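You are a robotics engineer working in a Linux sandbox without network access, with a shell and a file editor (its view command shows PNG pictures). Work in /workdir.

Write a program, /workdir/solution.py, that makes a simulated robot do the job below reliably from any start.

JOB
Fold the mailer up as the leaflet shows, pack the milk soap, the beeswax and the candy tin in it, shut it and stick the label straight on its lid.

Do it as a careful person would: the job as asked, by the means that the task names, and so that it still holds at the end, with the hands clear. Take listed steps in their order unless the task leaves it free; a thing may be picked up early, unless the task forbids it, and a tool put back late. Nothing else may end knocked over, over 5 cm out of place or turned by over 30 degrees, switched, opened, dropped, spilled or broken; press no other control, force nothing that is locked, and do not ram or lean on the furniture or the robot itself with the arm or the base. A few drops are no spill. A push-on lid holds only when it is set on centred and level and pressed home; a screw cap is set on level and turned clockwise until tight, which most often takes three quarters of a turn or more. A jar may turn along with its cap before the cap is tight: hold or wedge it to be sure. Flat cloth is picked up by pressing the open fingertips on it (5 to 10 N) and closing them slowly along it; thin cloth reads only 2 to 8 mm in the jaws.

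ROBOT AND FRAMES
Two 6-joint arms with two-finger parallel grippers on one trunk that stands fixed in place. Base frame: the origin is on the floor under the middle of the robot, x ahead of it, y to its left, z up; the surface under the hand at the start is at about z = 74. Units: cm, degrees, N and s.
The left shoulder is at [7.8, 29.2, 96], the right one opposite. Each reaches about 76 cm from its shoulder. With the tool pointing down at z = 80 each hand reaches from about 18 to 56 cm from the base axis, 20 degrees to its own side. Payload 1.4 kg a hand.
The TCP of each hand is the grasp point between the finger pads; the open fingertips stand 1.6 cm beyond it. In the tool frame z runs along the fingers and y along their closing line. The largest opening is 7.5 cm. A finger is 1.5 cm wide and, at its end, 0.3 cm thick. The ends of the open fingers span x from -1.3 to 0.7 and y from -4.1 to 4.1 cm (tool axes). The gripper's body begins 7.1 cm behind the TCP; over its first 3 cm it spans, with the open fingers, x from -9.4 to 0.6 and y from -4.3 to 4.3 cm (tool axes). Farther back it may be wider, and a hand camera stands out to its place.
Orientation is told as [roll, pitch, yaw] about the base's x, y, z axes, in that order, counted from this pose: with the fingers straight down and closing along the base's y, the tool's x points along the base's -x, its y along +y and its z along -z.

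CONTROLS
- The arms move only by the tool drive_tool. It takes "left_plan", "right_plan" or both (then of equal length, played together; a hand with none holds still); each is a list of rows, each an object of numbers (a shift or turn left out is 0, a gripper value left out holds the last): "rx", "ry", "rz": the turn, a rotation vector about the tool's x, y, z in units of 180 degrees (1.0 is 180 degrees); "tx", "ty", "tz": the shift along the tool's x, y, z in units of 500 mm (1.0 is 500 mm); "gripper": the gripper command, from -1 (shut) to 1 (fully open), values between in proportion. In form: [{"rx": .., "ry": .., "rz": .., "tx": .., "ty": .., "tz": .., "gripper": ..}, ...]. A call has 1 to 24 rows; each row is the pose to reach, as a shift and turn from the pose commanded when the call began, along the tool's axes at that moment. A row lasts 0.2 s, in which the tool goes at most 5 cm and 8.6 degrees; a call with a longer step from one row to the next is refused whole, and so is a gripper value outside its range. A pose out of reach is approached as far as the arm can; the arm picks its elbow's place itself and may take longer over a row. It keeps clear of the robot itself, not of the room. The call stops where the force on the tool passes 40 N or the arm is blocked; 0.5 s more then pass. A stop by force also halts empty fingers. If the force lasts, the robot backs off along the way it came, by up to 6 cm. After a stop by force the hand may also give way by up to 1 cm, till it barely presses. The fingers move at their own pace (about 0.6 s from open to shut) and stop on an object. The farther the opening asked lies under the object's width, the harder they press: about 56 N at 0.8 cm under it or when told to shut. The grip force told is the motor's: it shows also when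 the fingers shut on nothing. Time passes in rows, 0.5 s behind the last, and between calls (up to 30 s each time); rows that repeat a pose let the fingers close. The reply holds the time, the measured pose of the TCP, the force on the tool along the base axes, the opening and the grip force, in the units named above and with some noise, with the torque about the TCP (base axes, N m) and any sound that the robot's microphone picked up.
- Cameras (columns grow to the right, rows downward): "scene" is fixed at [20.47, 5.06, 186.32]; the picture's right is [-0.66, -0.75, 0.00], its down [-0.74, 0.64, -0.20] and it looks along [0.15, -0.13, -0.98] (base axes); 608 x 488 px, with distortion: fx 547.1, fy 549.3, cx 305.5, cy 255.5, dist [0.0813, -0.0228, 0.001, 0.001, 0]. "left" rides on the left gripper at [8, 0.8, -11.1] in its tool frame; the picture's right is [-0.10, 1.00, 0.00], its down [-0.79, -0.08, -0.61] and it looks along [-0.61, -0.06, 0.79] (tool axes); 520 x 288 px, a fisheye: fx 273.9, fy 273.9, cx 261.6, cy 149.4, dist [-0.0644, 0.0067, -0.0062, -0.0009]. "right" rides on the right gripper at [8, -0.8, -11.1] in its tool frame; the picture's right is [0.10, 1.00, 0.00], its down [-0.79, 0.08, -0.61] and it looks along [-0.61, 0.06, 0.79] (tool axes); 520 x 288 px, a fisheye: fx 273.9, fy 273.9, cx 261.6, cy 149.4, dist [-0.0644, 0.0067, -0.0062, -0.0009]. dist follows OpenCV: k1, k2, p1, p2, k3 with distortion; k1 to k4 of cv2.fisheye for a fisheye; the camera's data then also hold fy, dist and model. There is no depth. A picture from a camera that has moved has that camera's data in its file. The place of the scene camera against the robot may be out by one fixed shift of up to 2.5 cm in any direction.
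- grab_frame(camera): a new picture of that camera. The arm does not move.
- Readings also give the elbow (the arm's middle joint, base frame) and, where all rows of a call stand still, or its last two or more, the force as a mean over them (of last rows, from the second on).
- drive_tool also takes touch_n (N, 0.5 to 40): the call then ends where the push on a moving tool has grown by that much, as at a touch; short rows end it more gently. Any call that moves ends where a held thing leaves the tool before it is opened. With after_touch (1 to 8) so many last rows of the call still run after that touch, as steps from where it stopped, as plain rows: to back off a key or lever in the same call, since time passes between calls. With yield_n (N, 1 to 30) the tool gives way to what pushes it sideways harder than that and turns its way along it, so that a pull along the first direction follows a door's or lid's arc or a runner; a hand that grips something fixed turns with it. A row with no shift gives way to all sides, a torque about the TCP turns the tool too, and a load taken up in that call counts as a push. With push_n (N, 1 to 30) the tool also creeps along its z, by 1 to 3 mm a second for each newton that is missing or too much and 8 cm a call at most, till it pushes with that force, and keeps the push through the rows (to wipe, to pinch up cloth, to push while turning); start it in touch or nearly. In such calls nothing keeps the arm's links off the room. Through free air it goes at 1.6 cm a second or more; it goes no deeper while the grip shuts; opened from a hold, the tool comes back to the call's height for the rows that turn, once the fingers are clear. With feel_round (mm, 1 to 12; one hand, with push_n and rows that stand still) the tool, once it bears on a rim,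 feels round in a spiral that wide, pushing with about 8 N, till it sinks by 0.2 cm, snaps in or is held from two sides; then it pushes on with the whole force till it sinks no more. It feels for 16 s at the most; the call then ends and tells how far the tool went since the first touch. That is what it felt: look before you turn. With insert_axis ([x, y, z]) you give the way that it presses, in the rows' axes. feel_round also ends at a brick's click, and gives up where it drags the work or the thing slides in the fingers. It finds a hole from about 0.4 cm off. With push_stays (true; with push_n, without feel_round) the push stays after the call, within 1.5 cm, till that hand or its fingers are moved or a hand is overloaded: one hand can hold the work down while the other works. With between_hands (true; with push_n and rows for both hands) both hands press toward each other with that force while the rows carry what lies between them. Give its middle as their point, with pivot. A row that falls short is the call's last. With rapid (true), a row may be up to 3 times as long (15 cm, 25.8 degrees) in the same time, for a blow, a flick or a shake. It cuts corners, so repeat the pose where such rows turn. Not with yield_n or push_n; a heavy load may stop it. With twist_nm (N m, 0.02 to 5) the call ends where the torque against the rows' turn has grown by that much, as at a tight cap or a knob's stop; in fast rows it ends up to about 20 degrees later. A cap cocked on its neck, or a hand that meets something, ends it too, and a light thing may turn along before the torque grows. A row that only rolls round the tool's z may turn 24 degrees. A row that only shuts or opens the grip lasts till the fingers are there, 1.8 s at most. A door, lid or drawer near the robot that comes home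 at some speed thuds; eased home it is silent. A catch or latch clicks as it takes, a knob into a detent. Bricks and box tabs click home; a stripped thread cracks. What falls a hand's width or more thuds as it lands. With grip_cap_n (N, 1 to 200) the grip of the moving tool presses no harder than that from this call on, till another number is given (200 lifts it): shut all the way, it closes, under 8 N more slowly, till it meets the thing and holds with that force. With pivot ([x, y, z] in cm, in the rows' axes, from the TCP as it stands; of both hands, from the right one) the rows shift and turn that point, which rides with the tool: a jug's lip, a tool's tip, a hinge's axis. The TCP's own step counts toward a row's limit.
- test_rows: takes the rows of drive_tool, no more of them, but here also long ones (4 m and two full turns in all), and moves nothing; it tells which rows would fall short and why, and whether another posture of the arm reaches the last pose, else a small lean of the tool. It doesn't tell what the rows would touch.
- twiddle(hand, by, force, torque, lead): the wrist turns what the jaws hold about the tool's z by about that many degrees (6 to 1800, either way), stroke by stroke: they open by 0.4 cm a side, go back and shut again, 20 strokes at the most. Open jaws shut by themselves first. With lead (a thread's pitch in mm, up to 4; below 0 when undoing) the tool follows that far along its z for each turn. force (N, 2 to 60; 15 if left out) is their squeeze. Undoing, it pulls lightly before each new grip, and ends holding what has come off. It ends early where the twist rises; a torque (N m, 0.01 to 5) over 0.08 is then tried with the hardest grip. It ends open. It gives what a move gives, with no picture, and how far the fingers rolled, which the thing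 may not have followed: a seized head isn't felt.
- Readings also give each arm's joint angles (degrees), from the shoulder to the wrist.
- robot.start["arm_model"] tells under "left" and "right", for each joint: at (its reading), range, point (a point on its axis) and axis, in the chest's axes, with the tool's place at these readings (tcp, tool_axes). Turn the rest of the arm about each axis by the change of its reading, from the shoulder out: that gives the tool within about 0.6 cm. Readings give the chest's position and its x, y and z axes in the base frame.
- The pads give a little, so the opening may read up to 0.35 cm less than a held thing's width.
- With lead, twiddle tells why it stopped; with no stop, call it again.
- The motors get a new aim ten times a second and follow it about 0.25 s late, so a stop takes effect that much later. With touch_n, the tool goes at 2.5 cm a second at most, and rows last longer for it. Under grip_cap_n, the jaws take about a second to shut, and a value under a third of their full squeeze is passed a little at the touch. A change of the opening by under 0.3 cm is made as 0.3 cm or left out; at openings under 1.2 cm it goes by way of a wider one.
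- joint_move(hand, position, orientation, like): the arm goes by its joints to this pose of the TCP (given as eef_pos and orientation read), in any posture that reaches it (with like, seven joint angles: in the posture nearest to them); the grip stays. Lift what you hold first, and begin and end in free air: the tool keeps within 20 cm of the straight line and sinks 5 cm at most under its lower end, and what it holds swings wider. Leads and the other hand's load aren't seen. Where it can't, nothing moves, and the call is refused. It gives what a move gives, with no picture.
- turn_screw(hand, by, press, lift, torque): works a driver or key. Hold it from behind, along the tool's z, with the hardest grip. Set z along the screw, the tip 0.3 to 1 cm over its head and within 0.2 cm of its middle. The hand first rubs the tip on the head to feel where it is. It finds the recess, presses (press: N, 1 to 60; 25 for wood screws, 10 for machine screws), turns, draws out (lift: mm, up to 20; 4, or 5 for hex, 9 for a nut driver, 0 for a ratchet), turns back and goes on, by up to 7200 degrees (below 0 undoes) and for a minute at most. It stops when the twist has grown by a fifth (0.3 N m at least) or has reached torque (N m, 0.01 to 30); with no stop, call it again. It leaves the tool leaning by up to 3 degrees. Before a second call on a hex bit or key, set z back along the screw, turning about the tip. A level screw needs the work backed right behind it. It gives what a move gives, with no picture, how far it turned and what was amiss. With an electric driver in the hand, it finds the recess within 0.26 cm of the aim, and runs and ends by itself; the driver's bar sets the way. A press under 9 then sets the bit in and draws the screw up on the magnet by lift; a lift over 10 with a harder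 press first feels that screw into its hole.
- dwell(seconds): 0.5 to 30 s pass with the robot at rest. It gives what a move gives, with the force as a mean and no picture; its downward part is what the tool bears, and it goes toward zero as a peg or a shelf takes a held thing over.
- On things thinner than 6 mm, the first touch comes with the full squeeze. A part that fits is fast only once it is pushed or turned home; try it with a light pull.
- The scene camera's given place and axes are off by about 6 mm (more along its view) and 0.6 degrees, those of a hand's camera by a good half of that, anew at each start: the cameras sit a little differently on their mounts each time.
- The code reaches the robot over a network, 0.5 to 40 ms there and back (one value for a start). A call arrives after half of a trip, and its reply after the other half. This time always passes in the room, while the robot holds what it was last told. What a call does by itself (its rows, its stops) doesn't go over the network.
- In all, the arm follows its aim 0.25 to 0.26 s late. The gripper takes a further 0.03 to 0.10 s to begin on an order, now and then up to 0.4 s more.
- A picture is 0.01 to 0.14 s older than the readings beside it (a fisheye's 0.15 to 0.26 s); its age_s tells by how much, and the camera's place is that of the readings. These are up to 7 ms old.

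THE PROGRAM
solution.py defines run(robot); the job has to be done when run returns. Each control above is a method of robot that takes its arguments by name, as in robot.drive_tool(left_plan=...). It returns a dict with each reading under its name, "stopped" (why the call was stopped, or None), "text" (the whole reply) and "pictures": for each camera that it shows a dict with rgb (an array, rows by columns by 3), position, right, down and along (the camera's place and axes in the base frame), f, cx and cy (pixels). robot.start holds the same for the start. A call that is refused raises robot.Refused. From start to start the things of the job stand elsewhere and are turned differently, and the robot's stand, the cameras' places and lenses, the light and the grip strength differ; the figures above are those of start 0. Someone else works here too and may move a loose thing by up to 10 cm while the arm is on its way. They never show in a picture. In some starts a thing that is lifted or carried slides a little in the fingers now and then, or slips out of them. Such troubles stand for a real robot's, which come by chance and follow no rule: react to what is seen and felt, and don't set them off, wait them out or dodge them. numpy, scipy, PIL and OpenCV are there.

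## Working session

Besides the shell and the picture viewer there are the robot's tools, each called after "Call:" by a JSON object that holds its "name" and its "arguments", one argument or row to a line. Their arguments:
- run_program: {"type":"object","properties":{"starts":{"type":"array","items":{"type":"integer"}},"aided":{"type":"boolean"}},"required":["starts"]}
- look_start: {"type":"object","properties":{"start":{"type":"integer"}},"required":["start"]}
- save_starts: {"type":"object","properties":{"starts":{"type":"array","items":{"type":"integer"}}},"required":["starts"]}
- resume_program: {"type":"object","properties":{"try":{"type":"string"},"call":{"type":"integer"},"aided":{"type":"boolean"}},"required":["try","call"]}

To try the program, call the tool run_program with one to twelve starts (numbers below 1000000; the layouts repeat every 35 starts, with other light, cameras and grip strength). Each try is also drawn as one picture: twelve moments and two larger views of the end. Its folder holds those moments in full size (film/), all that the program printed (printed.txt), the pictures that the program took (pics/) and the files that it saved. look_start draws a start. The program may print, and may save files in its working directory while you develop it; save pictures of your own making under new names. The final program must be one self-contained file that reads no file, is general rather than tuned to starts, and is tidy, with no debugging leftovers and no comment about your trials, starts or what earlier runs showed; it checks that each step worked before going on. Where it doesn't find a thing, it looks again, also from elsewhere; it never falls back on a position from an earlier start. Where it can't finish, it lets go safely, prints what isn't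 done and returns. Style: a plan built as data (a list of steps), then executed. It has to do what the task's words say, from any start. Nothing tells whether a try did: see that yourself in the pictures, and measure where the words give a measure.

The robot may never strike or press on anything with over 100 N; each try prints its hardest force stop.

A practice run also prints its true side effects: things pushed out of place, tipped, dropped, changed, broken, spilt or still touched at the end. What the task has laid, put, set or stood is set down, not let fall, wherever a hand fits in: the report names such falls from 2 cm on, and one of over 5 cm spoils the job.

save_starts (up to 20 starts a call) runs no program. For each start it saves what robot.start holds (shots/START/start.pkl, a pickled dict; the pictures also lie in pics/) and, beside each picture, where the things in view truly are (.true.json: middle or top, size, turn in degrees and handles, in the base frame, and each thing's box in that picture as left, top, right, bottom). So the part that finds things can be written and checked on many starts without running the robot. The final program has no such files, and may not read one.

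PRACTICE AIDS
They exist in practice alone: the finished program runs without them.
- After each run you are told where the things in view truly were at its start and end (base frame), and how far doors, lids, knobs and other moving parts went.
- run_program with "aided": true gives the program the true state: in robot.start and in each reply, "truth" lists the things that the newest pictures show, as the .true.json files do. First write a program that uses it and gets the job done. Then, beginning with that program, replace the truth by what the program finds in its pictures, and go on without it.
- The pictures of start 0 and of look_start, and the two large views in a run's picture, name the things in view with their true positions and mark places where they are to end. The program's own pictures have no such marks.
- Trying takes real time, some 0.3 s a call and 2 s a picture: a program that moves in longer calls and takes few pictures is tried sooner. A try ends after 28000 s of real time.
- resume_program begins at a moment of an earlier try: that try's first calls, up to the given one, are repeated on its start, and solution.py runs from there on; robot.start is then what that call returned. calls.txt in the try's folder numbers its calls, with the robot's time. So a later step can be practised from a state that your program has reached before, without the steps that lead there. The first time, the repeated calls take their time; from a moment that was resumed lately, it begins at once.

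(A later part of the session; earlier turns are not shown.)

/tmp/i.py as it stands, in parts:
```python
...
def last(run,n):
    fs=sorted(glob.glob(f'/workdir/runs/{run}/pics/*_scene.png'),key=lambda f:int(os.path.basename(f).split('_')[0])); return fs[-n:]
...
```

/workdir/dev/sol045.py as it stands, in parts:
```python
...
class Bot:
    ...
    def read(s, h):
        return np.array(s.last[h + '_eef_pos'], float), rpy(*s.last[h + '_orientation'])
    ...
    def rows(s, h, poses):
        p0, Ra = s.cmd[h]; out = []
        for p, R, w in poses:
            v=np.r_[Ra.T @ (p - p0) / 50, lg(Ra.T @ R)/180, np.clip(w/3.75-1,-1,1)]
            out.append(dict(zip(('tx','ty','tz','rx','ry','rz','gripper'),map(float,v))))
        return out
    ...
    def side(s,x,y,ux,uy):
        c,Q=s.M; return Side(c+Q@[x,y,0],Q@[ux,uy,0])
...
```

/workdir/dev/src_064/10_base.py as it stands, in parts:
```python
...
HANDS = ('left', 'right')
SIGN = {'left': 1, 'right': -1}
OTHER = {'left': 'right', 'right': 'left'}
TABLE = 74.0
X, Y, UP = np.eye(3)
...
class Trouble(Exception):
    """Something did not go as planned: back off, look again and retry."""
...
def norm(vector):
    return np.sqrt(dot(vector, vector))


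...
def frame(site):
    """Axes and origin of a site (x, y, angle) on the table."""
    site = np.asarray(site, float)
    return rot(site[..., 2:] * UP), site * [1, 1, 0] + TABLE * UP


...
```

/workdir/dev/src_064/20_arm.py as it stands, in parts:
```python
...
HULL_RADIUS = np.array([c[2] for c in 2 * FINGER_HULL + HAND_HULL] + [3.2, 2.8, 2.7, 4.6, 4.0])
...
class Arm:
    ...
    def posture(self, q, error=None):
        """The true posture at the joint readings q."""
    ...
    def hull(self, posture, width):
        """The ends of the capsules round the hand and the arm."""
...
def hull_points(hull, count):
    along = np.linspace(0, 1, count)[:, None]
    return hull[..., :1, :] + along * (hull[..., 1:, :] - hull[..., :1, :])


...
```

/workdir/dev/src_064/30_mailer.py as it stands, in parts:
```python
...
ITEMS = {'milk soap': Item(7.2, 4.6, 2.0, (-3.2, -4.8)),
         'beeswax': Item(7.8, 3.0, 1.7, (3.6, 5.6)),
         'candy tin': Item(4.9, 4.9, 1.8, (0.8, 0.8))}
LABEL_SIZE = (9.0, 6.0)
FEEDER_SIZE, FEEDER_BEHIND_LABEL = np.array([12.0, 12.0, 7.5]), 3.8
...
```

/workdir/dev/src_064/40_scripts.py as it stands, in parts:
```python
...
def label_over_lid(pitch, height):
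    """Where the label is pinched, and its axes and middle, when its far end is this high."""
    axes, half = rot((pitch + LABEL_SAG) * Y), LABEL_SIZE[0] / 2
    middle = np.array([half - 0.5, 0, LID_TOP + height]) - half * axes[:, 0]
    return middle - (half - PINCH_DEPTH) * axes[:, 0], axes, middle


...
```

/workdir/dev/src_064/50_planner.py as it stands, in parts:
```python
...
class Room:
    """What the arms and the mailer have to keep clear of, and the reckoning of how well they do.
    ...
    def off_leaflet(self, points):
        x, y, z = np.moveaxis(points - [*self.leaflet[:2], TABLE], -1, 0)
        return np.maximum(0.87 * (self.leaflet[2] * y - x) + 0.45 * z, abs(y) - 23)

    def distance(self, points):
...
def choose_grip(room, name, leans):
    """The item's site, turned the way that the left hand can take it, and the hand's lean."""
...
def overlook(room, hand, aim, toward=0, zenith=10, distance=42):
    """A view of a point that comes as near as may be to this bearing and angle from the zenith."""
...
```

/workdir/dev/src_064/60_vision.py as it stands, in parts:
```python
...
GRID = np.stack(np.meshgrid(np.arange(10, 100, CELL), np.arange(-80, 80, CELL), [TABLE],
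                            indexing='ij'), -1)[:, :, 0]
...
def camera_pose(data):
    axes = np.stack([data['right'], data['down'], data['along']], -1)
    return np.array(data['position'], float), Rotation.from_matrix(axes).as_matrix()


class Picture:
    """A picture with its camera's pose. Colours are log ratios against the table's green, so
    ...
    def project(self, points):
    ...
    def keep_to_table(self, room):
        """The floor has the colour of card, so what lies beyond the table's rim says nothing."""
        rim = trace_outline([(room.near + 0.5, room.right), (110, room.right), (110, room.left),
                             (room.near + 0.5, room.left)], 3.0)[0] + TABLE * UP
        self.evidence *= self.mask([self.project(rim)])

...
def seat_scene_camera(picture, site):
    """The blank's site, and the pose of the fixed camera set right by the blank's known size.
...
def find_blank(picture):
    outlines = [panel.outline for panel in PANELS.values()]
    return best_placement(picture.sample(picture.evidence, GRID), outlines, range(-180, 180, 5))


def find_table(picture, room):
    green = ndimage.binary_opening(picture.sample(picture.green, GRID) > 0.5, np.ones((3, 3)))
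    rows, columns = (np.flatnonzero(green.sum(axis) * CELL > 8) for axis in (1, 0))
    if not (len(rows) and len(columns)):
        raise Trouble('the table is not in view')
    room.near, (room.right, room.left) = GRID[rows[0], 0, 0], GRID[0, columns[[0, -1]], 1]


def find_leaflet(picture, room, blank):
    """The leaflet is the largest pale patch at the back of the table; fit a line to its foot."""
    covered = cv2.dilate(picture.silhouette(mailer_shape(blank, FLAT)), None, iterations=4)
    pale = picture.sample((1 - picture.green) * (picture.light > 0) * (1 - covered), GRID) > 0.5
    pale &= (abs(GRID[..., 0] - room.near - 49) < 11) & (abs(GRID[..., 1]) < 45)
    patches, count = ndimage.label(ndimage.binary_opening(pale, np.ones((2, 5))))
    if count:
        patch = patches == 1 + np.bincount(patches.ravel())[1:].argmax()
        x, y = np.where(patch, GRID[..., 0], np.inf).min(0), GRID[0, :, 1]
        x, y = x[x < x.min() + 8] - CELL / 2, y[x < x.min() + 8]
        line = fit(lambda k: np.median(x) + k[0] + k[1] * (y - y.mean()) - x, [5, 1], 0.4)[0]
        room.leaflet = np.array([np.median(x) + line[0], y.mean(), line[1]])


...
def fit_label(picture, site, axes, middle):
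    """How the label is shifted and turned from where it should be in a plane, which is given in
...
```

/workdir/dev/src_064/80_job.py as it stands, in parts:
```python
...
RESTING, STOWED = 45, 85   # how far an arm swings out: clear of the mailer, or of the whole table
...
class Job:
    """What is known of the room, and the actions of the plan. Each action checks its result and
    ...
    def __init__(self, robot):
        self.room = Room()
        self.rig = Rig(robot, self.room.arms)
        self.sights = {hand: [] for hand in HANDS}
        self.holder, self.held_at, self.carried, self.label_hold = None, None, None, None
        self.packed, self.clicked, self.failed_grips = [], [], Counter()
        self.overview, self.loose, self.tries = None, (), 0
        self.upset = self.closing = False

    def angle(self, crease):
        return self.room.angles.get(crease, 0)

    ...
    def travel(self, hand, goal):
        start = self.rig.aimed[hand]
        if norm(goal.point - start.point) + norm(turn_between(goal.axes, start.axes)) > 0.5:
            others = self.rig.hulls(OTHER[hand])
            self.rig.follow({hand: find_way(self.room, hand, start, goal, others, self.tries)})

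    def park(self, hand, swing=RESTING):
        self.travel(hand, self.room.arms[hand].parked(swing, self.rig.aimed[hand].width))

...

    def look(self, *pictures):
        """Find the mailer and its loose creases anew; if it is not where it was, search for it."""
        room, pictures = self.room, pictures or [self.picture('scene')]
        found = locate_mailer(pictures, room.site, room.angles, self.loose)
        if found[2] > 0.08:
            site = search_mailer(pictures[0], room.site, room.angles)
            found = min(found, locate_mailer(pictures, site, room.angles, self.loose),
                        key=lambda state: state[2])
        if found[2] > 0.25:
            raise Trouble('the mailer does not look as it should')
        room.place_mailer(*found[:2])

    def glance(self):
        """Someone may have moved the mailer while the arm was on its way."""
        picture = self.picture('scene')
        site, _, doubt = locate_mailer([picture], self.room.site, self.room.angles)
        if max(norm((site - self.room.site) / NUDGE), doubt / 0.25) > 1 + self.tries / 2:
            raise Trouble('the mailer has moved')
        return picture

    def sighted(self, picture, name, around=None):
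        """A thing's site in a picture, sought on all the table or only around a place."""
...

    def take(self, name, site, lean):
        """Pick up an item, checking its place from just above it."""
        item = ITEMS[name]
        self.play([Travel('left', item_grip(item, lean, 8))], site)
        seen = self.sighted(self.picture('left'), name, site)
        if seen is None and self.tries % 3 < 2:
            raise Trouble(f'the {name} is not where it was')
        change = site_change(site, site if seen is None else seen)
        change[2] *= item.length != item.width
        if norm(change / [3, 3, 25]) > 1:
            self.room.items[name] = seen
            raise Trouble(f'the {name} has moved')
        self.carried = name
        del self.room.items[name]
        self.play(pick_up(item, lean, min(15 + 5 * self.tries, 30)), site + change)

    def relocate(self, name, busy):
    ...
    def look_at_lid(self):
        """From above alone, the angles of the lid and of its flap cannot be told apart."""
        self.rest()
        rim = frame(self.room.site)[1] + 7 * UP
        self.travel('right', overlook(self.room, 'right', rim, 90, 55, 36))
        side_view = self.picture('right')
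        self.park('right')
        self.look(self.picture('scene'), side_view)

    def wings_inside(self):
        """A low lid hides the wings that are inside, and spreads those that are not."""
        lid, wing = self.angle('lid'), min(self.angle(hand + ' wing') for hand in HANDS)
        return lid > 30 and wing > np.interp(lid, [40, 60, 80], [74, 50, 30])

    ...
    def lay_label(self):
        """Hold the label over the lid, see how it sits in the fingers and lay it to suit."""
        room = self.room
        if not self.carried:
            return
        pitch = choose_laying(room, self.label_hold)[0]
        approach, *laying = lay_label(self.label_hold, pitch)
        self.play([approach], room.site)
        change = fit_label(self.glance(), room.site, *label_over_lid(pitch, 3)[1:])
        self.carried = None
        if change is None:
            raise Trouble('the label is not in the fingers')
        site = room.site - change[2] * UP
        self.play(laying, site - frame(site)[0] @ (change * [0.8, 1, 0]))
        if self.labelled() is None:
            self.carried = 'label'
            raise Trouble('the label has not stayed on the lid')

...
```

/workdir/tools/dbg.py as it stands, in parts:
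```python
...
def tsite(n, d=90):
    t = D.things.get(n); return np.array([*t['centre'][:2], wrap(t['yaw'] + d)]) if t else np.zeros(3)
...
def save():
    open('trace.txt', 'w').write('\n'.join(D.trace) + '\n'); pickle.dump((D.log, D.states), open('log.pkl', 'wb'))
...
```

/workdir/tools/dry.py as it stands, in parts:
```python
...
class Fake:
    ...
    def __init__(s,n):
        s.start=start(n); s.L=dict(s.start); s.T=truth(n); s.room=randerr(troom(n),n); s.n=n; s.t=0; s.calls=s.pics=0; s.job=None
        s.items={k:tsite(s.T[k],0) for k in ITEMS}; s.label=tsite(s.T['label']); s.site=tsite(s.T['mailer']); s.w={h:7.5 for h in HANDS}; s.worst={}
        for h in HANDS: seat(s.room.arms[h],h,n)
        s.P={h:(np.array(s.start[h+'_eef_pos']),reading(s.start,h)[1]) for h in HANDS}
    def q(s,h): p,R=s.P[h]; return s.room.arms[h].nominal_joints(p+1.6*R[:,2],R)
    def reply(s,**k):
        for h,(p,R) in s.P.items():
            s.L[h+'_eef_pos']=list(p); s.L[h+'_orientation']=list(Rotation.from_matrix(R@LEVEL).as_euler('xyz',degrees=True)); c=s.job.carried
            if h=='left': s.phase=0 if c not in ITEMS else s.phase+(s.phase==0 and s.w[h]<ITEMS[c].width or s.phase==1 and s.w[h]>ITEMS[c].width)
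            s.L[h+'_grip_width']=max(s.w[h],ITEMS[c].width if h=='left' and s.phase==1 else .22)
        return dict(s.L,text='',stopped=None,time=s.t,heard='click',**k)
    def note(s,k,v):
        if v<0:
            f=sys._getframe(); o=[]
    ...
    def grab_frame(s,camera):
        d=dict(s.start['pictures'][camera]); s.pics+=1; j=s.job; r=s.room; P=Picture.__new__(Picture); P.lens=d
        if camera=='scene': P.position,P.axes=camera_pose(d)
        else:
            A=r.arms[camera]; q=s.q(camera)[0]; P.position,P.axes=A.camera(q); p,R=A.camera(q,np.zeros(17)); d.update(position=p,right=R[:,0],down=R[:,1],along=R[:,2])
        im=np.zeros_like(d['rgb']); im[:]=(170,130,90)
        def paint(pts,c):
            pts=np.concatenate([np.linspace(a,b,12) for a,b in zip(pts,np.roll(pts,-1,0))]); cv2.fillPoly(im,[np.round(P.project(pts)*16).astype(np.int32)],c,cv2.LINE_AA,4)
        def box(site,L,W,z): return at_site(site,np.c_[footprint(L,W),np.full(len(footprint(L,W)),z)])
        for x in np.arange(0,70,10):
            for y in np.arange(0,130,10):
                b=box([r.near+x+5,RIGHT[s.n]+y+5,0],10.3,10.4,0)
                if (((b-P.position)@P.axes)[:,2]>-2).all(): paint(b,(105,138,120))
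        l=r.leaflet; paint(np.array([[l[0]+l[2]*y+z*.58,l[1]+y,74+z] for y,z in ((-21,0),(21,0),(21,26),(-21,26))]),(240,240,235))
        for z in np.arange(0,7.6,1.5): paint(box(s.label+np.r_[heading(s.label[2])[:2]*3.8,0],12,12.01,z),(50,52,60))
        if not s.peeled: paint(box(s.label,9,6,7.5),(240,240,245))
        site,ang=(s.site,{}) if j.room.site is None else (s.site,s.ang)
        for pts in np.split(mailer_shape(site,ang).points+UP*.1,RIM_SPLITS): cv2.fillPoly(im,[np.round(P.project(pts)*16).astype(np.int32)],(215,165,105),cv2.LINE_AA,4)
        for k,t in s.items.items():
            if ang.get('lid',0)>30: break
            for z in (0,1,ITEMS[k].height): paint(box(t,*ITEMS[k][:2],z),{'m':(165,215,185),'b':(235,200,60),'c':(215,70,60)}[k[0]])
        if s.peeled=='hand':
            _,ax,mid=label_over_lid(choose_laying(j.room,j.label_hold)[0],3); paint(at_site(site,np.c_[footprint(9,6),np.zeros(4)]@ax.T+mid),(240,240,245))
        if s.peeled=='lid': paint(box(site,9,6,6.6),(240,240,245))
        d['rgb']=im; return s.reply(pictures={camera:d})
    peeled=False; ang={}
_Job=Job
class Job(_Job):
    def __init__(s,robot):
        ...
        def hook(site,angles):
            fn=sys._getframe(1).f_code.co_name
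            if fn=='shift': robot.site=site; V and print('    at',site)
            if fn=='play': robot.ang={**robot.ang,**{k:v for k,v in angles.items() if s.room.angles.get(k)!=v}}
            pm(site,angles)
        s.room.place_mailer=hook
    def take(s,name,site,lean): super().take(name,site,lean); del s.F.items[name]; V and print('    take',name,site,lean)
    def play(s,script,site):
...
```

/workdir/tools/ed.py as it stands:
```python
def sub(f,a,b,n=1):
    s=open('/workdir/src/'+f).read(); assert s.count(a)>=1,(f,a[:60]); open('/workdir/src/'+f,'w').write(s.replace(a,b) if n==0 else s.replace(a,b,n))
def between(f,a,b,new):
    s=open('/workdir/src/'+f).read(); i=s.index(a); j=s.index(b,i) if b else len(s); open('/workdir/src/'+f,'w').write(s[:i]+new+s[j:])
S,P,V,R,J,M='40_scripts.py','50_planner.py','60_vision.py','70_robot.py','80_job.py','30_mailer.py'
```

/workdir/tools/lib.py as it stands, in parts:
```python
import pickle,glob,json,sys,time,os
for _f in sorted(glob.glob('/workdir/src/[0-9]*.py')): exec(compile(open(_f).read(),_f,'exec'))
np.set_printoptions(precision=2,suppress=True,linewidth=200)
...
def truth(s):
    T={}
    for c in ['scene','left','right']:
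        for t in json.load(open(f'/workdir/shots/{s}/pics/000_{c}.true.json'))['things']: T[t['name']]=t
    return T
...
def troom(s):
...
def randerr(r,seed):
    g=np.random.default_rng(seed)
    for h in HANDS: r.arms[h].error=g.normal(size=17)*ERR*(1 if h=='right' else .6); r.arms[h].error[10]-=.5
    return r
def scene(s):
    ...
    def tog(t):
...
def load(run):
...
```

```bash
cd /workdir; python3 - <<'E'
exec(open('/workdir/tools/ed.py').read())
sub(V,'''    room.near, (room.right, room.left) = GRID[rows[0], 0, 0], GRID[0, columns[[0, -1]], 1]
''','''    room.near, (right, room.left) = GRID[rows[0], 0, 0], GRID[0, columns[[0, -1]], 1]
    room.right = min(right, -60.0)   # this end may be out of the picture; the hand searches there
''')
sub(V,'''    """The leaflet is the largest pale patch at the back of the table; fit a line to its foot."""
''','''    """The leaflet is the largest pale patch at the back of the table; fit a line to its foot.
    Seen from one side, the patch is drawn out toward the other."""
''')
sub(V,'''        room.leaflet = np.array([np.median(x) + line[0], y.mean(), line[1]])
''','''        aslant = np.clip((picture.position[1] - y.mean()) / 70, -1, 1)
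        middle = y.mean() + aslant * max(np.ptp(y) - LEAFLET_WIDTH, 0) / 2
        room.leaflet = np.array([np.median(x) + line[0], middle, line[1]])
''')
sub(M,'LABEL_SIZE = (9.0, 6.0)','LABEL_SIZE, LEAFLET_WIDTH = (9.0, 6.0), 43.0')
sub(P,'abs(y) - 23)','abs(y) - LEAFLET_WIDTH / 2 - 1.5)')
sub(P,'''        return np.maximum(0.87 * (self.leaflet[2] * y - x) + 0.45 * z, abs(y) - LEAFLET_WIDTH / 2 - 1.5)''',
'''        return np.maximum(0.87 * (self.leaflet[2] * y - x) + 0.45 * z,
                          abs(y) - LEAFLET_WIDTH / 2 - 1.5)''')

sub(J,'''        self.upset = self.closing = False
''','''        self.upset = self.closing = False
        _, y, z = self.rig.scene_pose[0]   # a scene camera that stands aside looks past one arm
        self.in_the_way = [hand for hand in HANDS if SIGN[hand] * y > (z - TABLE) / 2]
''')
sub(J,'''    def park(self, hand, swing=RESTING):
''','''    def park(self, hand, swing=None):
        swing = swing or (STOWED if hand in self.in_the_way else RESTING)
''')
sub(J,'''    def look(self, *pictures):
        """Find the mailer and its loose creases anew; if it is not where it was, search for it."""
        room, pictures = self.room, pictures or [self.picture('scene')]
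        found''','''    def side_view(self, hand, zenith):
        """A picture of the mailer that a hand takes from its own side."""
        rim = frame(self.room.site)[1] + 7 * UP
        self.travel(hand, overlook(self.room, hand, rim, -90 * SIGN[hand], zenith, 36))
        picture = self.picture(hand)
        self.park(hand)
        return picture

    def look(self, *pictures):
        """Find the mailer and its loose creases anew; if it is not where it was, search for it."""
        room, pictures = self.room, list(pictures or [self.picture('scene')])
        if self.holder and self.holder.hand in self.in_the_way:
            pictures.append(self.side_view(OTHER[self.holder.hand], 25))
        found''')
between(J,'''        rim = frame(self.room.site)[1] + 7 * UP
        self.travel('right', overlook(self.room, 'right', rim, 90, 55, 36))''','''    def wings_inside''','''        side_view = self.side_view('right', 55)
        self.look(self.picture('scene'), side_view)

''')
sub(J,'''        change = fit_label(self.glance(), room.site, *label_over_lid(pitch, 3)[1:])
''','''        picture = self.glance()
        if self.in_the_way:
            picture = self.side_view('left', 25)
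        change = fit_label(picture, room.site, *label_over_lid(pitch, 3)[1:])
''')
sub(J,'''    def take(self, name, site, lean):
        """Pick up an item, checking its place from just above it."""
''','''    def take(self, name, site, lean, follow=True):
        """Pick up an item, checking its place from just above it and following it if need be."""
''')
sub(J,'''            self.room.items[name] = seen
            raise Trouble(f'the {name} has moved')
''','''            self.room.items[name] = seen
            grip = follow and choose_grip(self.room, name, [lean])
            if not grip:
                raise Trouble(f'the {name} has moved')
            return self.take(name, *grip, follow=False)
''')
E
python3 - <<'E'
s=open('/workdir/tools/dry.py').read()
s=s.replace("s.room=randerr(troom(n),n); s.n=n;","s.room=randerr(troom(n%35),n); s.n=n%35; s.shiftroom(n);")
s=s.replace("    def q(s,h):","    def shiftroom(s,n):\n        d=tsite(truth(n)['mailer'])-tsite(truth(n%35)['mailer']); s.room.near+=d[0]; s.room.leaflet[:2]+=d[:2]; s.room.label=tsite(truth(n)['label'])\n    def q(s,h):")
s=s.replace("        d['rgb']=im; return","""        for h in HANDS:
            if h==camera: continue
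            A=r.arms[h]; H=A.hull(A.posture(s.q(h)[0]),s.w[h]); pts=hull_points(H,14); balls=[]
            for k in range(len(H)):
                for p in pts[k]:
                    dep=(p-P.position)@P.axes[:,2]
                    if dep>8 and dep>.4*norm(p-P.position): balls.append((dep,k,p))
            for dep,k,p in sorted(balls,key=lambda b:-b[0]):
                cv2.circle(im,tuple(np.round(P.project(p)).astype(int).tolist()),max(1,int(d['f']*.9*HULL_RADIUS[k]/dep)),(232,235,242) if k>=len(H)-2 else (55,55,58),-1,cv2.LINE_AA)
        if V: cv2.imwrite(f'/tmp/dry_{s.n}_{s.pics:03d}_{camera}.png',im[...,::-1])
        d['rgb']=im; return""")
s=s.replace("def take(s,name,site,lean): super().take(name,site,lean); del s.F.items[name];","def take(s,name,site,lean,follow=True): super().take(name,site,lean,follow); s.F.items.pop(name,0);")
s=s.replace("            pm(site,angles)\n","            if fn=='look' and V: print('      look',site-robot.site,{k:round(v-robot.ang.get(k,0)) for k,v in angles.items() if abs(v-robot.ang.get(k,0))>4})\n            pm(site,angles)\n")
open('/workdir/tools/dry.py','w').write(s)
E
(python3 tools/dry.py "[200]" -v > /tmp/d1.txt 2>&1 &) ; python3 tools/dry.py "[214]" -v > /tmp/d2.txt 2>&1; sleep 10; cut -c1-170 /tmp/d1.txt; grep -v "^    at\|take" /tmp/d2.txt | cut -c1-170
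```

```text
 find the blank, the items and the label      10s cpu  1.1 
      look [-0.03 -0.15 -0.05] {}
      look [-0.03 -0.15 -0.05] {}
 calibrate the arms                           48s cpu  4.1 
    moved milk soap [48.   58.   33.69]
      look [-0.03 -0.15 -0.05] {}
    moved beeswax [36.   58.   43.03]
      look [-0.03 -0.15 -0.05] {}
      look [-0.1  -0.21 -0.04] {}
 turn the blank across the table              99s cpu 26.9 
      look [-0.1  -0.21 -0.04] {}
      look [-0.1  -0.21 -0.04] {}
 calibrate the arms again                     53s cpu  3.4 
      look [-0.09 -0.18 -0.02] {}
 lift the front wall                          46s cpu  1.5 
      look [-0.05 -0.21 -0.05] {}
 lift the back wall                           41s cpu  1.5 
      look [-0.03 -0.17 -0.08] {}
 fold the back wall up                        31s cpu  1.1 
      look [-0.08 -0.26 -0.09] {}
 fold the front wall up                       54s cpu  4.4 
      look [-0.13 -0.19  0.05] {}
 place the mailer for its right side          15s cpu  4.1 
 stand the back wall upright                   0s cpu  0.0 
      look [-0.11 -0.23  0.03] {}
 fold the right ears in                       36s cpu  1.4 
      look [-0.11 -0.23  0.04] {}
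 stand the back wall upright                  18s cpu  1.1 
      look [-0.13 -0.29 -0.09] {}
 lift the right wall                          26s cpu  0.9 
      look [-0.12 -0.32 -0.05] {}
 roll the right wall over the ears            30s cpu  1.0 
      look [-0.13 -0.31  0.  ] {}
      look [-0.13 -0.31 -0.  ] {}
 click the right wall home                    32s cpu  2.1 
 place the mailer for its left side            0s cpu  0.1 
      look [-0.02 -0.22  0.11] {}
 fold the left ears in                        49s cpu  2.1 
      look [-0.02 -0.21  0.12] {}
 lift the left wall                           29s cpu  1.0 
      look [-0.01 -0.2   0.02] {}
 roll the left wall over the ears             32s cpu  1.1 
      look [-0.14 -0.32  0.11] {}
      look [-0.14 -0.33  0.1 ] {}
 click the left wall home                     28s cpu  1.4 
      look [-0.08 -0.19  0.08] {}
 place the box for packing                    20s cpu  3.2 
      look [-0.12 -0.19  0.1 ] {}
 pack the milk soap                           42s cpu  2.2 
      look [-0.12 -0.19  0.09] {}
 pack the beeswax                             32s cpu  1.7 
      look [-0.12 -0.19  0.09] {}
 pack the candy tin                           27s cpu  1.7 
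 place the box for closing                     0s cpu  0.1 
      look [-0.06 -0.17  0.24] {'lid': -6, 'tuck': -4}
      look [-0.09 -0.16  0.43] {}
 shut the lid with its wings and its flap inside   99s cpu  3.6 
   peel [LabelHold(yaw=20, side=1), 20, 8]
 peel the label off                           14s cpu  1.6 
      look [-0.09 -0.15  0.44] {}
 lay the label on the lid                     41s cpu  1.7 
      look [-0.09 -0.16  0.44] {}
The label lies 0.2 cm off the middle of the lid, turned by 1 degrees.
 press the label down                         32s cpu  0.6 
The mailer is folded, packed, shut and labelled.
== 214 sim 986s cpu 77s calls 378 pics 82 [40  2 90] [44  6  0] [44  6  0] [44  0  0] [44  0  0] mb
```

```bash
cd /workdir; sleep 20; grep -v "^    at\|take" /tmp/d1.txt | grep -v "look.*{}" | cut -c1-170;  python3 - <<'E'
from PIL import Image, ImageDraw
import glob,os
fs=sorted(glob.glob('/tmp/dry_4_*.png'))[27:]
W=Image.new('RGB',(243*8,195*7))
for i,f in enumerate(fs[:56]):
    m=Image.open(f).convert('RGB'); m.thumbnail((243,195)); ImageDraw.Draw(m).text((3,3),f[11:-4],fill='red'); W.paste(m,(243*(i%8),195*(i//8)))
W.save('/tmp/m.png')
E
```

```text
(no output)
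```

View /tmp/m.png

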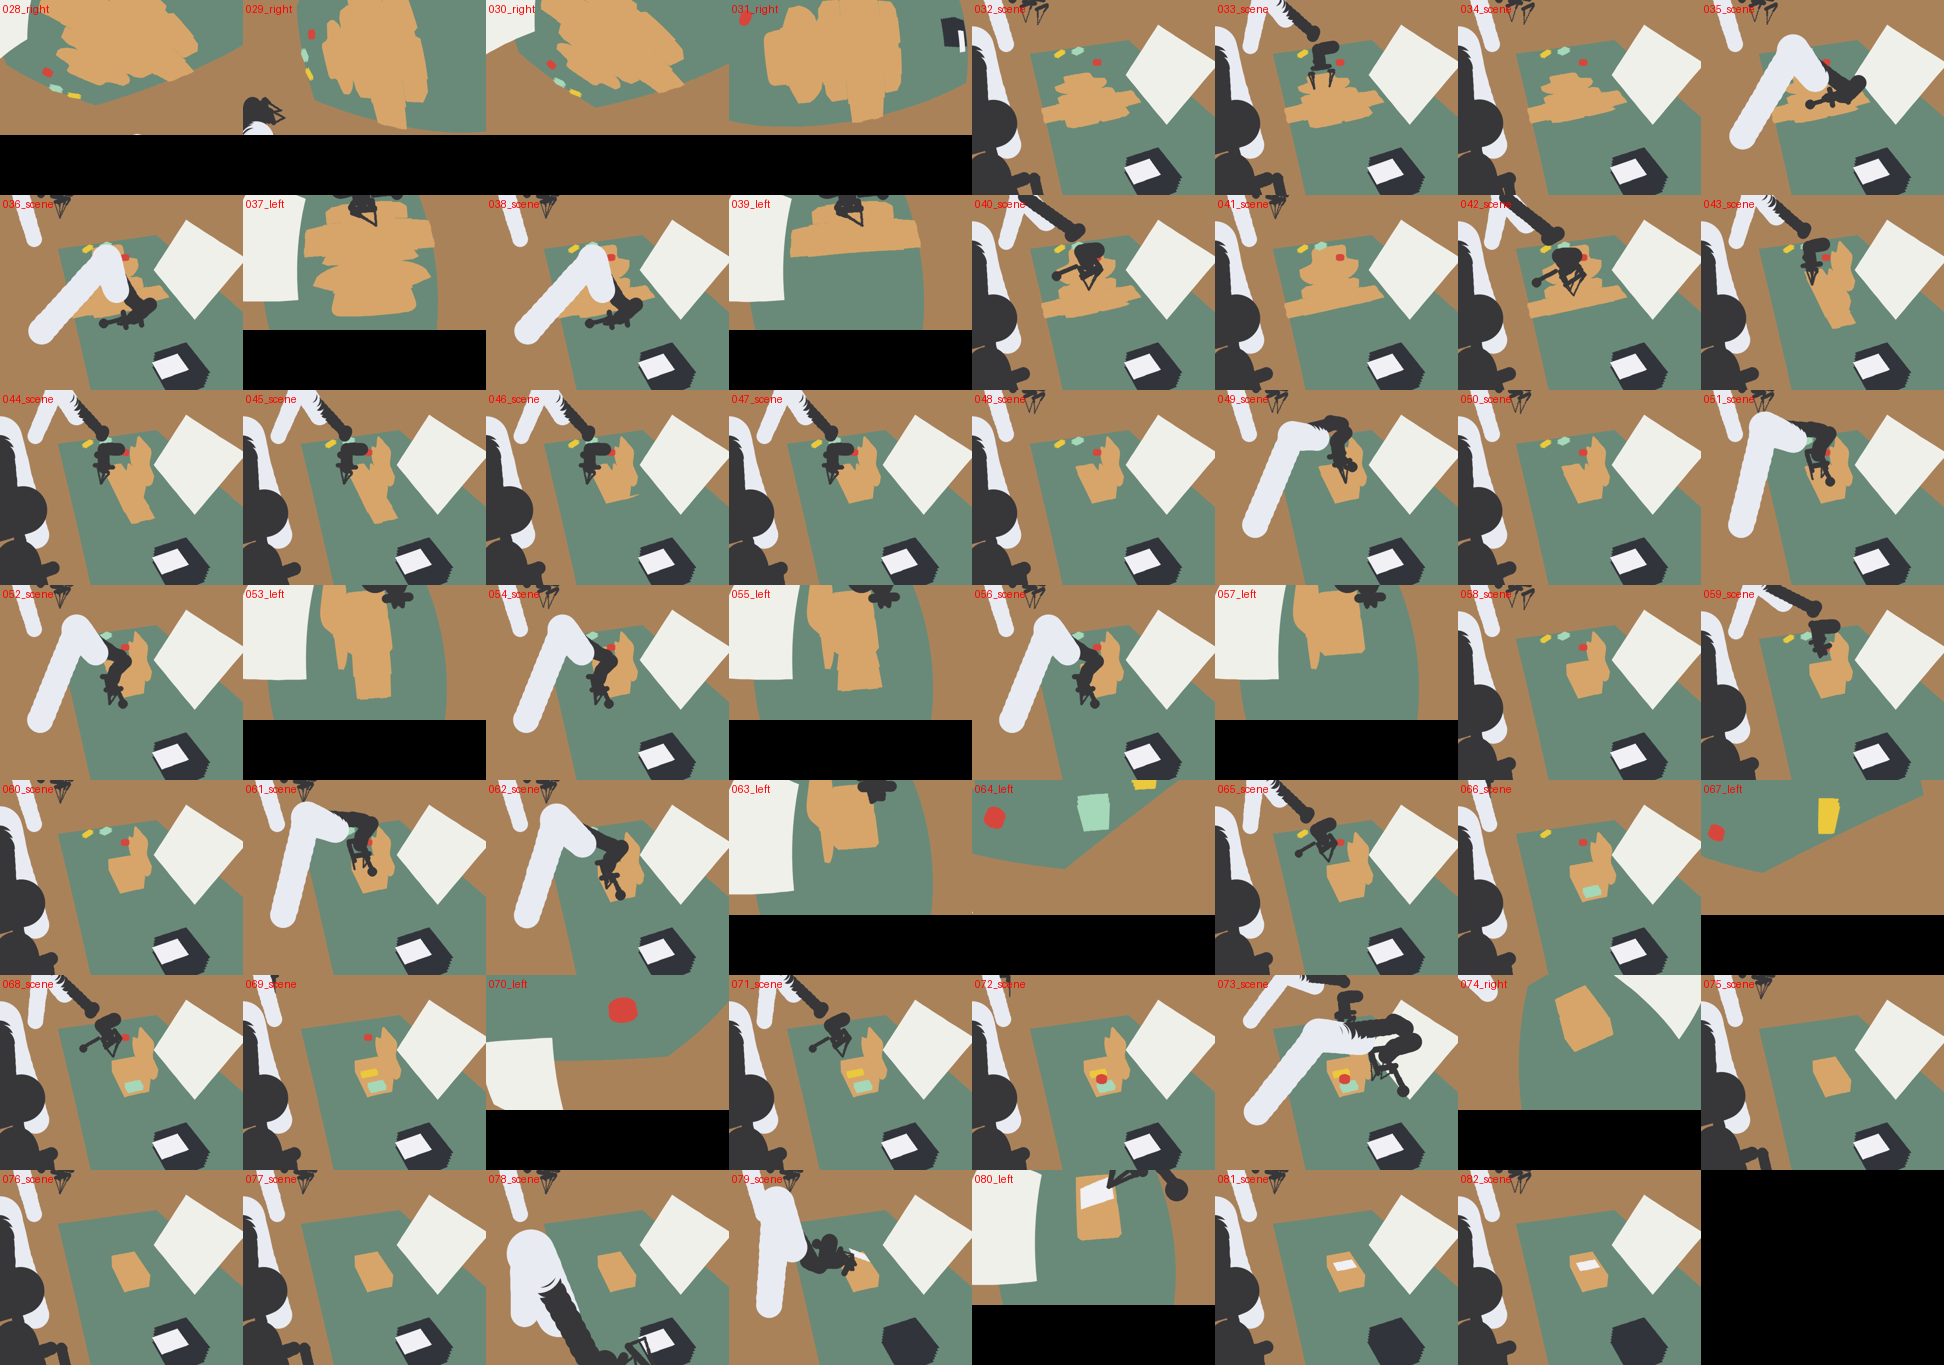

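```bash
cd /workdir; python3 - <<'E'
exec(open('/workdir/tools/ed.py').read())
sub(J,'''    def side_view(self, hand, zenith):
        """A picture of the mailer that a hand takes from its own side."""
        rim = frame(self.room.site)[1] + 7 * UP
        self.travel(hand, overlook(self.room, hand, rim, -90 * SIGN[hand], zenith, 36))
''','''    def side_view(self, hand, zenith, height, aside=0):
        """A picture that a hand takes from its own side, of a point over or beside the mailer."""
        aim = frame(self.room.site)[1] + [0, SIGN[hand] * aside, height]
        self.travel(hand, overlook(self.room, hand, aim, -90 * SIGN[hand], zenith, 36))
''')
sub(J,"self.side_view(OTHER[self.holder.hand], 25)","self.side_view(OTHER[self.holder.hand], 25, height=7, aside=6)")
sub(J,"self.side_view('right', 55)","self.side_view('right', 55, height=7)")
sub(J,"self.side_view('left', 25)","self.side_view('left', 25, height=12)")
E
python3 -c "
import sys; sys.path.insert(0,'tools')
from lib import *
print([label_over_lid(p,3)[2] for p in (20,30,42)])"; ps aux | grep dry.py | head -3; grep -v "^    at\|take" /tmp/d1.txt | grep -v "look.*{}" | cut -c1-170; ls /tmp/dry_25_* | tail -2
```

```text
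[array([-0.01,  0.  , 11.64]), array([ 0.41,  0.  , 12.31]), array([ 1.05,  0.  , 13.  ])]
agent    19832  0.0  0.0   4320  2664 ?        S    07:22   0:00 grep dry.py
 find the blank, the items and the label       9s cpu  1.2 
 calibrate the arms                           41s cpu  3.3 
    moved milk soap [56.  50.  21.8]
    moved beeswax [44.   50.   27.76]
    moved candy tin [56.   36.    6.84]
 turn the blank across the table             163s cpu 70.5 
 calibrate the arms again                     60s cpu  4.4 
 lift the front wall                          48s cpu  1.6 
 lift the back wall                           48s cpu  1.5 
 fold the back wall up                        35s cpu  0.9 
 fold the front wall up                       54s cpu  3.9 
 place the mailer for its right side          18s cpu  3.9 
 stand the back wall upright                   0s cpu  0.0 
 fold the right ears in                       35s cpu  1.3 
 stand the back wall upright                  17s cpu  1.0 
 lift the right wall                          26s cpu  0.9 
 roll the right wall over the ears            29s cpu  1.0 
 click the right wall home                    31s cpu  1.9 
 place the mailer for its left side            0s cpu  0.1 
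 fold the left ears in                        49s cpu  2.2 
 lift the left wall                           29s cpu  1.1 
 roll the left wall over the ears             32s cpu  1.1 
      look [-0.2  -0.55  0.21] {'left outer': -4}
      look [-0.2  -0.56  0.19] {'left outer': -5}
 click the left wall home                     29s cpu  1.6 
 place the box for packing                    22s cpu  3.1 
 pack the milk soap                           44s cpu  2.6 
 pack the beeswax                             32s cpu  1.9 
 pack the candy tin                           27s cpu  1.8 
 place the box for closing                     0s cpu  0.1 
      look [-0.1  -0.36  0.39] {'lid': -5, 'tuck': -4}
 shut the lid with its wings and its flap inside  100s cpu  4.3 
   peel [LabelHold(yaw=-20, side=-1), 20, 4]
 peel the label off                           18s cpu  1.5 
 lay the label on the lid                     43s cpu  2.6 
The label lies 0.2 cm off the middle of the lid, turned by 0 degrees.
 press the label down                         33s cpu  0.6 
The mailer is folded, packed, shut and labelled.
== 200 sim 1075s cpu 122s calls 416 pics 87 [38 14 96] [42  8  0] [42  8  0] [44 -2  0] [44 -2  0] mbc
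/tmp/dry_25_086_scene.png
/tmp/dry_25_087_scene.png
```

```bash
cd /workdir; cat > /tmp/fp.py <<'E'
import sys; sys.path.insert(0,'/workdir/tools')
from lib import *
from PIL import Image
def pic(f,pose=None):
    d=json.load(open(f[:-4]+'.json')); d['rgb']=np.array(Image.open(f).convert('RGB')); return Picture(d,*(pose or camera_pose(d)))
_bp=best_placement; last=[]
def best_placement(*a):
    o=_bp(*a); last.append(o); return o
_fi=find_item
def test(tag,P,r,T):
    J=Job.__new__(Job); J.room=r; o=[]
    global find_item
    for k in ITEMS:
        for ex in (0,1):
            def find_item(p,n,w): return _fi(p,n,w&(norm(GRID[...,:2]-T[k][:2])>9*ex))
            J.sighted(P,k); o.append('%s%s %.2f'%(k[:2],last[-1][0][:2].round().astype(int),last[-1][1]))
    print(tag,' | '.join(o))
for s in (133,200,214,32):
    P,r,site,tog=scene(s); r.site=site; T={k:tog(tsite(truth(s)[k],0)) for k in ITEMS}; test(s,P,r,T)
    if s==133:
        for n in ('006','025'):
            Q=pic(f'runs/064_start133/pics/{n}_scene.png',(P.position,P.axes)); Q.keep_to_table(r); test(n,Q,r,T)
for s in (133,200,214): print(s,scene(s)[1].leaflet,scene(s%35)[1].leaflet)
E
python3 /tmp/fp.py
```

```text
Traceback (most recent call last):
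  File "/tmp/fp.py", line 19, in <module>
    P,r,site,tog=scene(s); r.site=site; T={k:tog(tsite(truth(s)[k],0)) for k in ITEMS}; test(s,P,r,T)
                                                                                        ~~~~^^^^^^^^^
  File "/tmp/fp.py", line 16, in test
    J.sighted(P,k); o.append('%s%s %.2f'%(k[:2],last[-1][0][:2].round().astype(int),last[-1][1]))
                                                ~~~~^^^^
IndexError: list index out of range
```

```bash
cd /workdir; python3 - <<'E'
from PIL import Image, ImageDraw
import glob,os
p=open('runs/064_start136/calls.txt').read()
fs=[f for f in sorted(glob.glob(f'runs/064_start136/pics/*.png')) if 'right' not in f and 430<int(os.path.basename(f)[:3])<530]
print([os.path.basename(f) for f in fs])
W=Image.new('RGB',(330*6,270*2))
for i,f in enumerate(fs[:12]):
    m=Image.open(f).convert('RGB'); m.thumbnail((330,270)); ImageDraw.Draw(m).text((3,3),os.path.basename(f),fill='red'); W.paste(m,(330*(i%6),270*(i//6)))
W.save('/tmp/m.png')
E
```

```text
['435_scene.png', '438_scene.png', '442_scene.png', '449_left.png', '455_scene.png', '465_scene.png', '469_left.png', '476_scene.png', '481_left.png', '487_scene.png', '498_scene.png', '502_left.png', '508_scene.png', '516_scene.png', '520_scene.png']
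```

View /tmp/m.png

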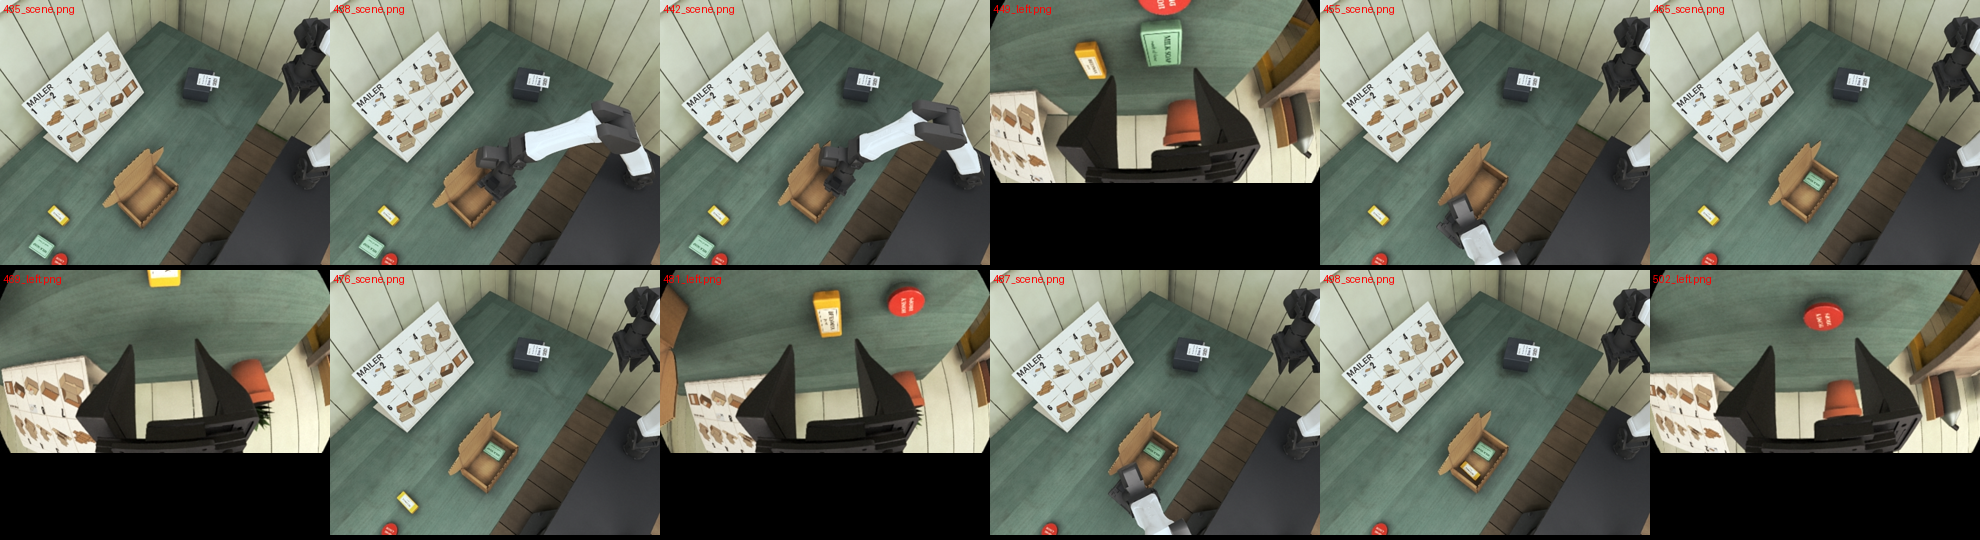

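```bash
cd /workdir; sed -i "1,2d" /tmp/fp.py; sed -i "1i exec(open('/workdir/tools/lib.py').read())" /tmp/fp.py; python3 /tmp/fp.py
```

```text
133 mi[34 48] 0.46 | mi[34 48] 0.46 | be[58 20] 0.45 | be[66 58] 0.00 | ca[60 36] 0.46 | ca[ 10 -80] 0.00
006 mi[42 24] 0.89 | mi[51 12] 0.07 | be[56 20] 0.52 | be[23 56] 0.01 | ca[59 36] 0.65 | ca[ 10 -80] 0.00
025 mi[42 24] 0.89 | mi[22 52] 0.06 | be[56 20] 0.51 | be[23 56] 0.01 | ca[59 36] 0.65 | ca[ 10 -80] 0.00
200 mi[57 26] 0.82 | mi[48 42] 0.39 | be[45 19] 0.50 | be[ 10 -80] 0.00 | ca[30 34] 0.56 | ca[ 10 -80] 0.00
214 mi[49 20] 0.84 | mi[29 32] 0.36 | be[26 26] 0.57 | be[ 10 -80] 0.00 | ca[54 38] 0.56 | ca[ 10 -80] 0.00
32 mi[54 39] 0.88 | mi[32 49] 0.14 | be[66 28] 0.53 | be[ 10 -80] 0.00 | ca[38 30] 0.79 | ca[ 10 -80] 0.00
133 [69.33 -9.   -0.01] [67.3  -9.72  0.  ]
200 [62.77 -8.    0.  ] [ 62.25 -10.17  -0.  ]
214 [63.93  2.    0.01] [65.57  1.5   0.02]
```

```bash
cd /workdir; cat > /tmp/reg.py <<'E'
import sys
exec(open('/workdir/tools/lib.py').read().replace('/workdir/src/',sys.argv[1]))
from PIL import Image
def pic(f,pose=None):
    d=json.load(open(f[:-4]+'.json')); d['rgb']=np.array(Image.open(f).convert('RGB')); return Picture(d,*(pose or camera_pose(d)))
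out={}
for run in sorted(glob.glob('runs/06[234]_*')):
    f=sorted(glob.glob(f'{run}/pics/*_scene.png'))[1]
    J=Job.__new__(Job); J.room=r=Room()
    P=pic(f); find_table(P,r); P.keep_to_table(r); site,pose,n=seat_scene_camera(P,find_blank(P)[0]); P=pic(f,pose); find_table(P,r); find_leaflet(P,r,site); r.site=site
    l=J.sighted(P,'label'); out[run]=np.r_[site,r.right,r.leaflet,l if l is not None else [0,0,0]]
pickle.dump(out,open(sys.argv[2],'wb'))
E
python3 /tmp/reg.py /workdir/dev/src_064/ /tmp/o1.pkl & python3 /tmp/reg.py /workdir/src/ /tmp/o2.pkl; wait; python3 -c "
import pickle,numpy as np
np.set_printoptions(precision=2,suppress=True)
a,b=[pickle.load(open(f'/tmp/o{k}.pkl','rb')) for k in (1,2)]
D=np.array([b[k]-a[k] for k in a]); print(len(D),abs(D).max(0)); print([(k[-3:],d.round(1)) for k,d in zip(a,D) if abs(np.delete(d,3)).max()>.8])"
python3 - <<'E'
s=open('/workdir/tools/dry.py').read()
s=s.replace("    def take(s,name,site,lean,follow=True): super()","""    def take(s,name,site,lean,follow=True):
        if '-m' in sys.argv and follow and name not in s.F.nudged: s.F.nudged+=(name,); s.F.items[name]=s.F.items[name]+[-2,-3,35]
        if not follow: print('    follows',name)
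        super()""").replace("peeled=False; ang={}","peeled=False; ang={}; nudged=()")
open('/workdir/tools/dry.py','w').write(s)
E
(python3 tools/dry.py "[133]" -v > /tmp/d1.txt 2>&1 &) ; python3 tools/dry.py "[32]" -m > /tmp/d2.txt 2>&1; sleep 10; grep -v "look.*{}\|^    at\|^    take\|cpu  *[0-9.]* $" /tmp/d1.txt | cut -c1-170; cut -c1-170 /tmp/d2.txt
```

```text
36 [ 0.    0.    0.01 16.5   0.    2.75  0.    0.1   0.1   1.5 ]
[('t54', array([ 0. , -0. ,  0. , -3.5,  0. , -0. ,  0. ,  0.1,  0.1, -1.5])), ('133', array([ 0. ,  0. ,  0. , -6. ,  0. , -2.8,  0. ,  0. ,  0. ,  0. ]))]
    follows milk soap
    moved milk soap [40.5  58.   39.06]
    moved beeswax [56.5  58.   29.01]
    follows milk soap
      look [-0.27 -0.52  0.11] {'lid': -7}
   peel [LabelHold(yaw=0, side=-1), 20, 8]
 lay the label on the lid                     44s cpu  2.7 trunk/M -0.3
The label lies 0.2 cm off the middle of the lid, turned by 0 degrees.
The mailer is folded, packed, shut and labelled.
== 133 sim 1047s cpu 102s calls 401 pics 85 [42  6 90] [42 12  6] [50 -2 12] [46 -2  0] [46 -2  0] mb
    follows beeswax
    follows candy tin
    follows milk soap
   peel [LabelHold(yaw=15, side=1), 20, 8]
The label lies 0.1 cm off the middle of the lid, turned by 0 degrees.
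The mailer is folded, packed, shut and labelled.
== 32 sim 1003s cpu 111s calls 393 pics 85 [44  4 90] [42 10  0] [42 10  0] [44  0  0] [44  0  0] bc
```

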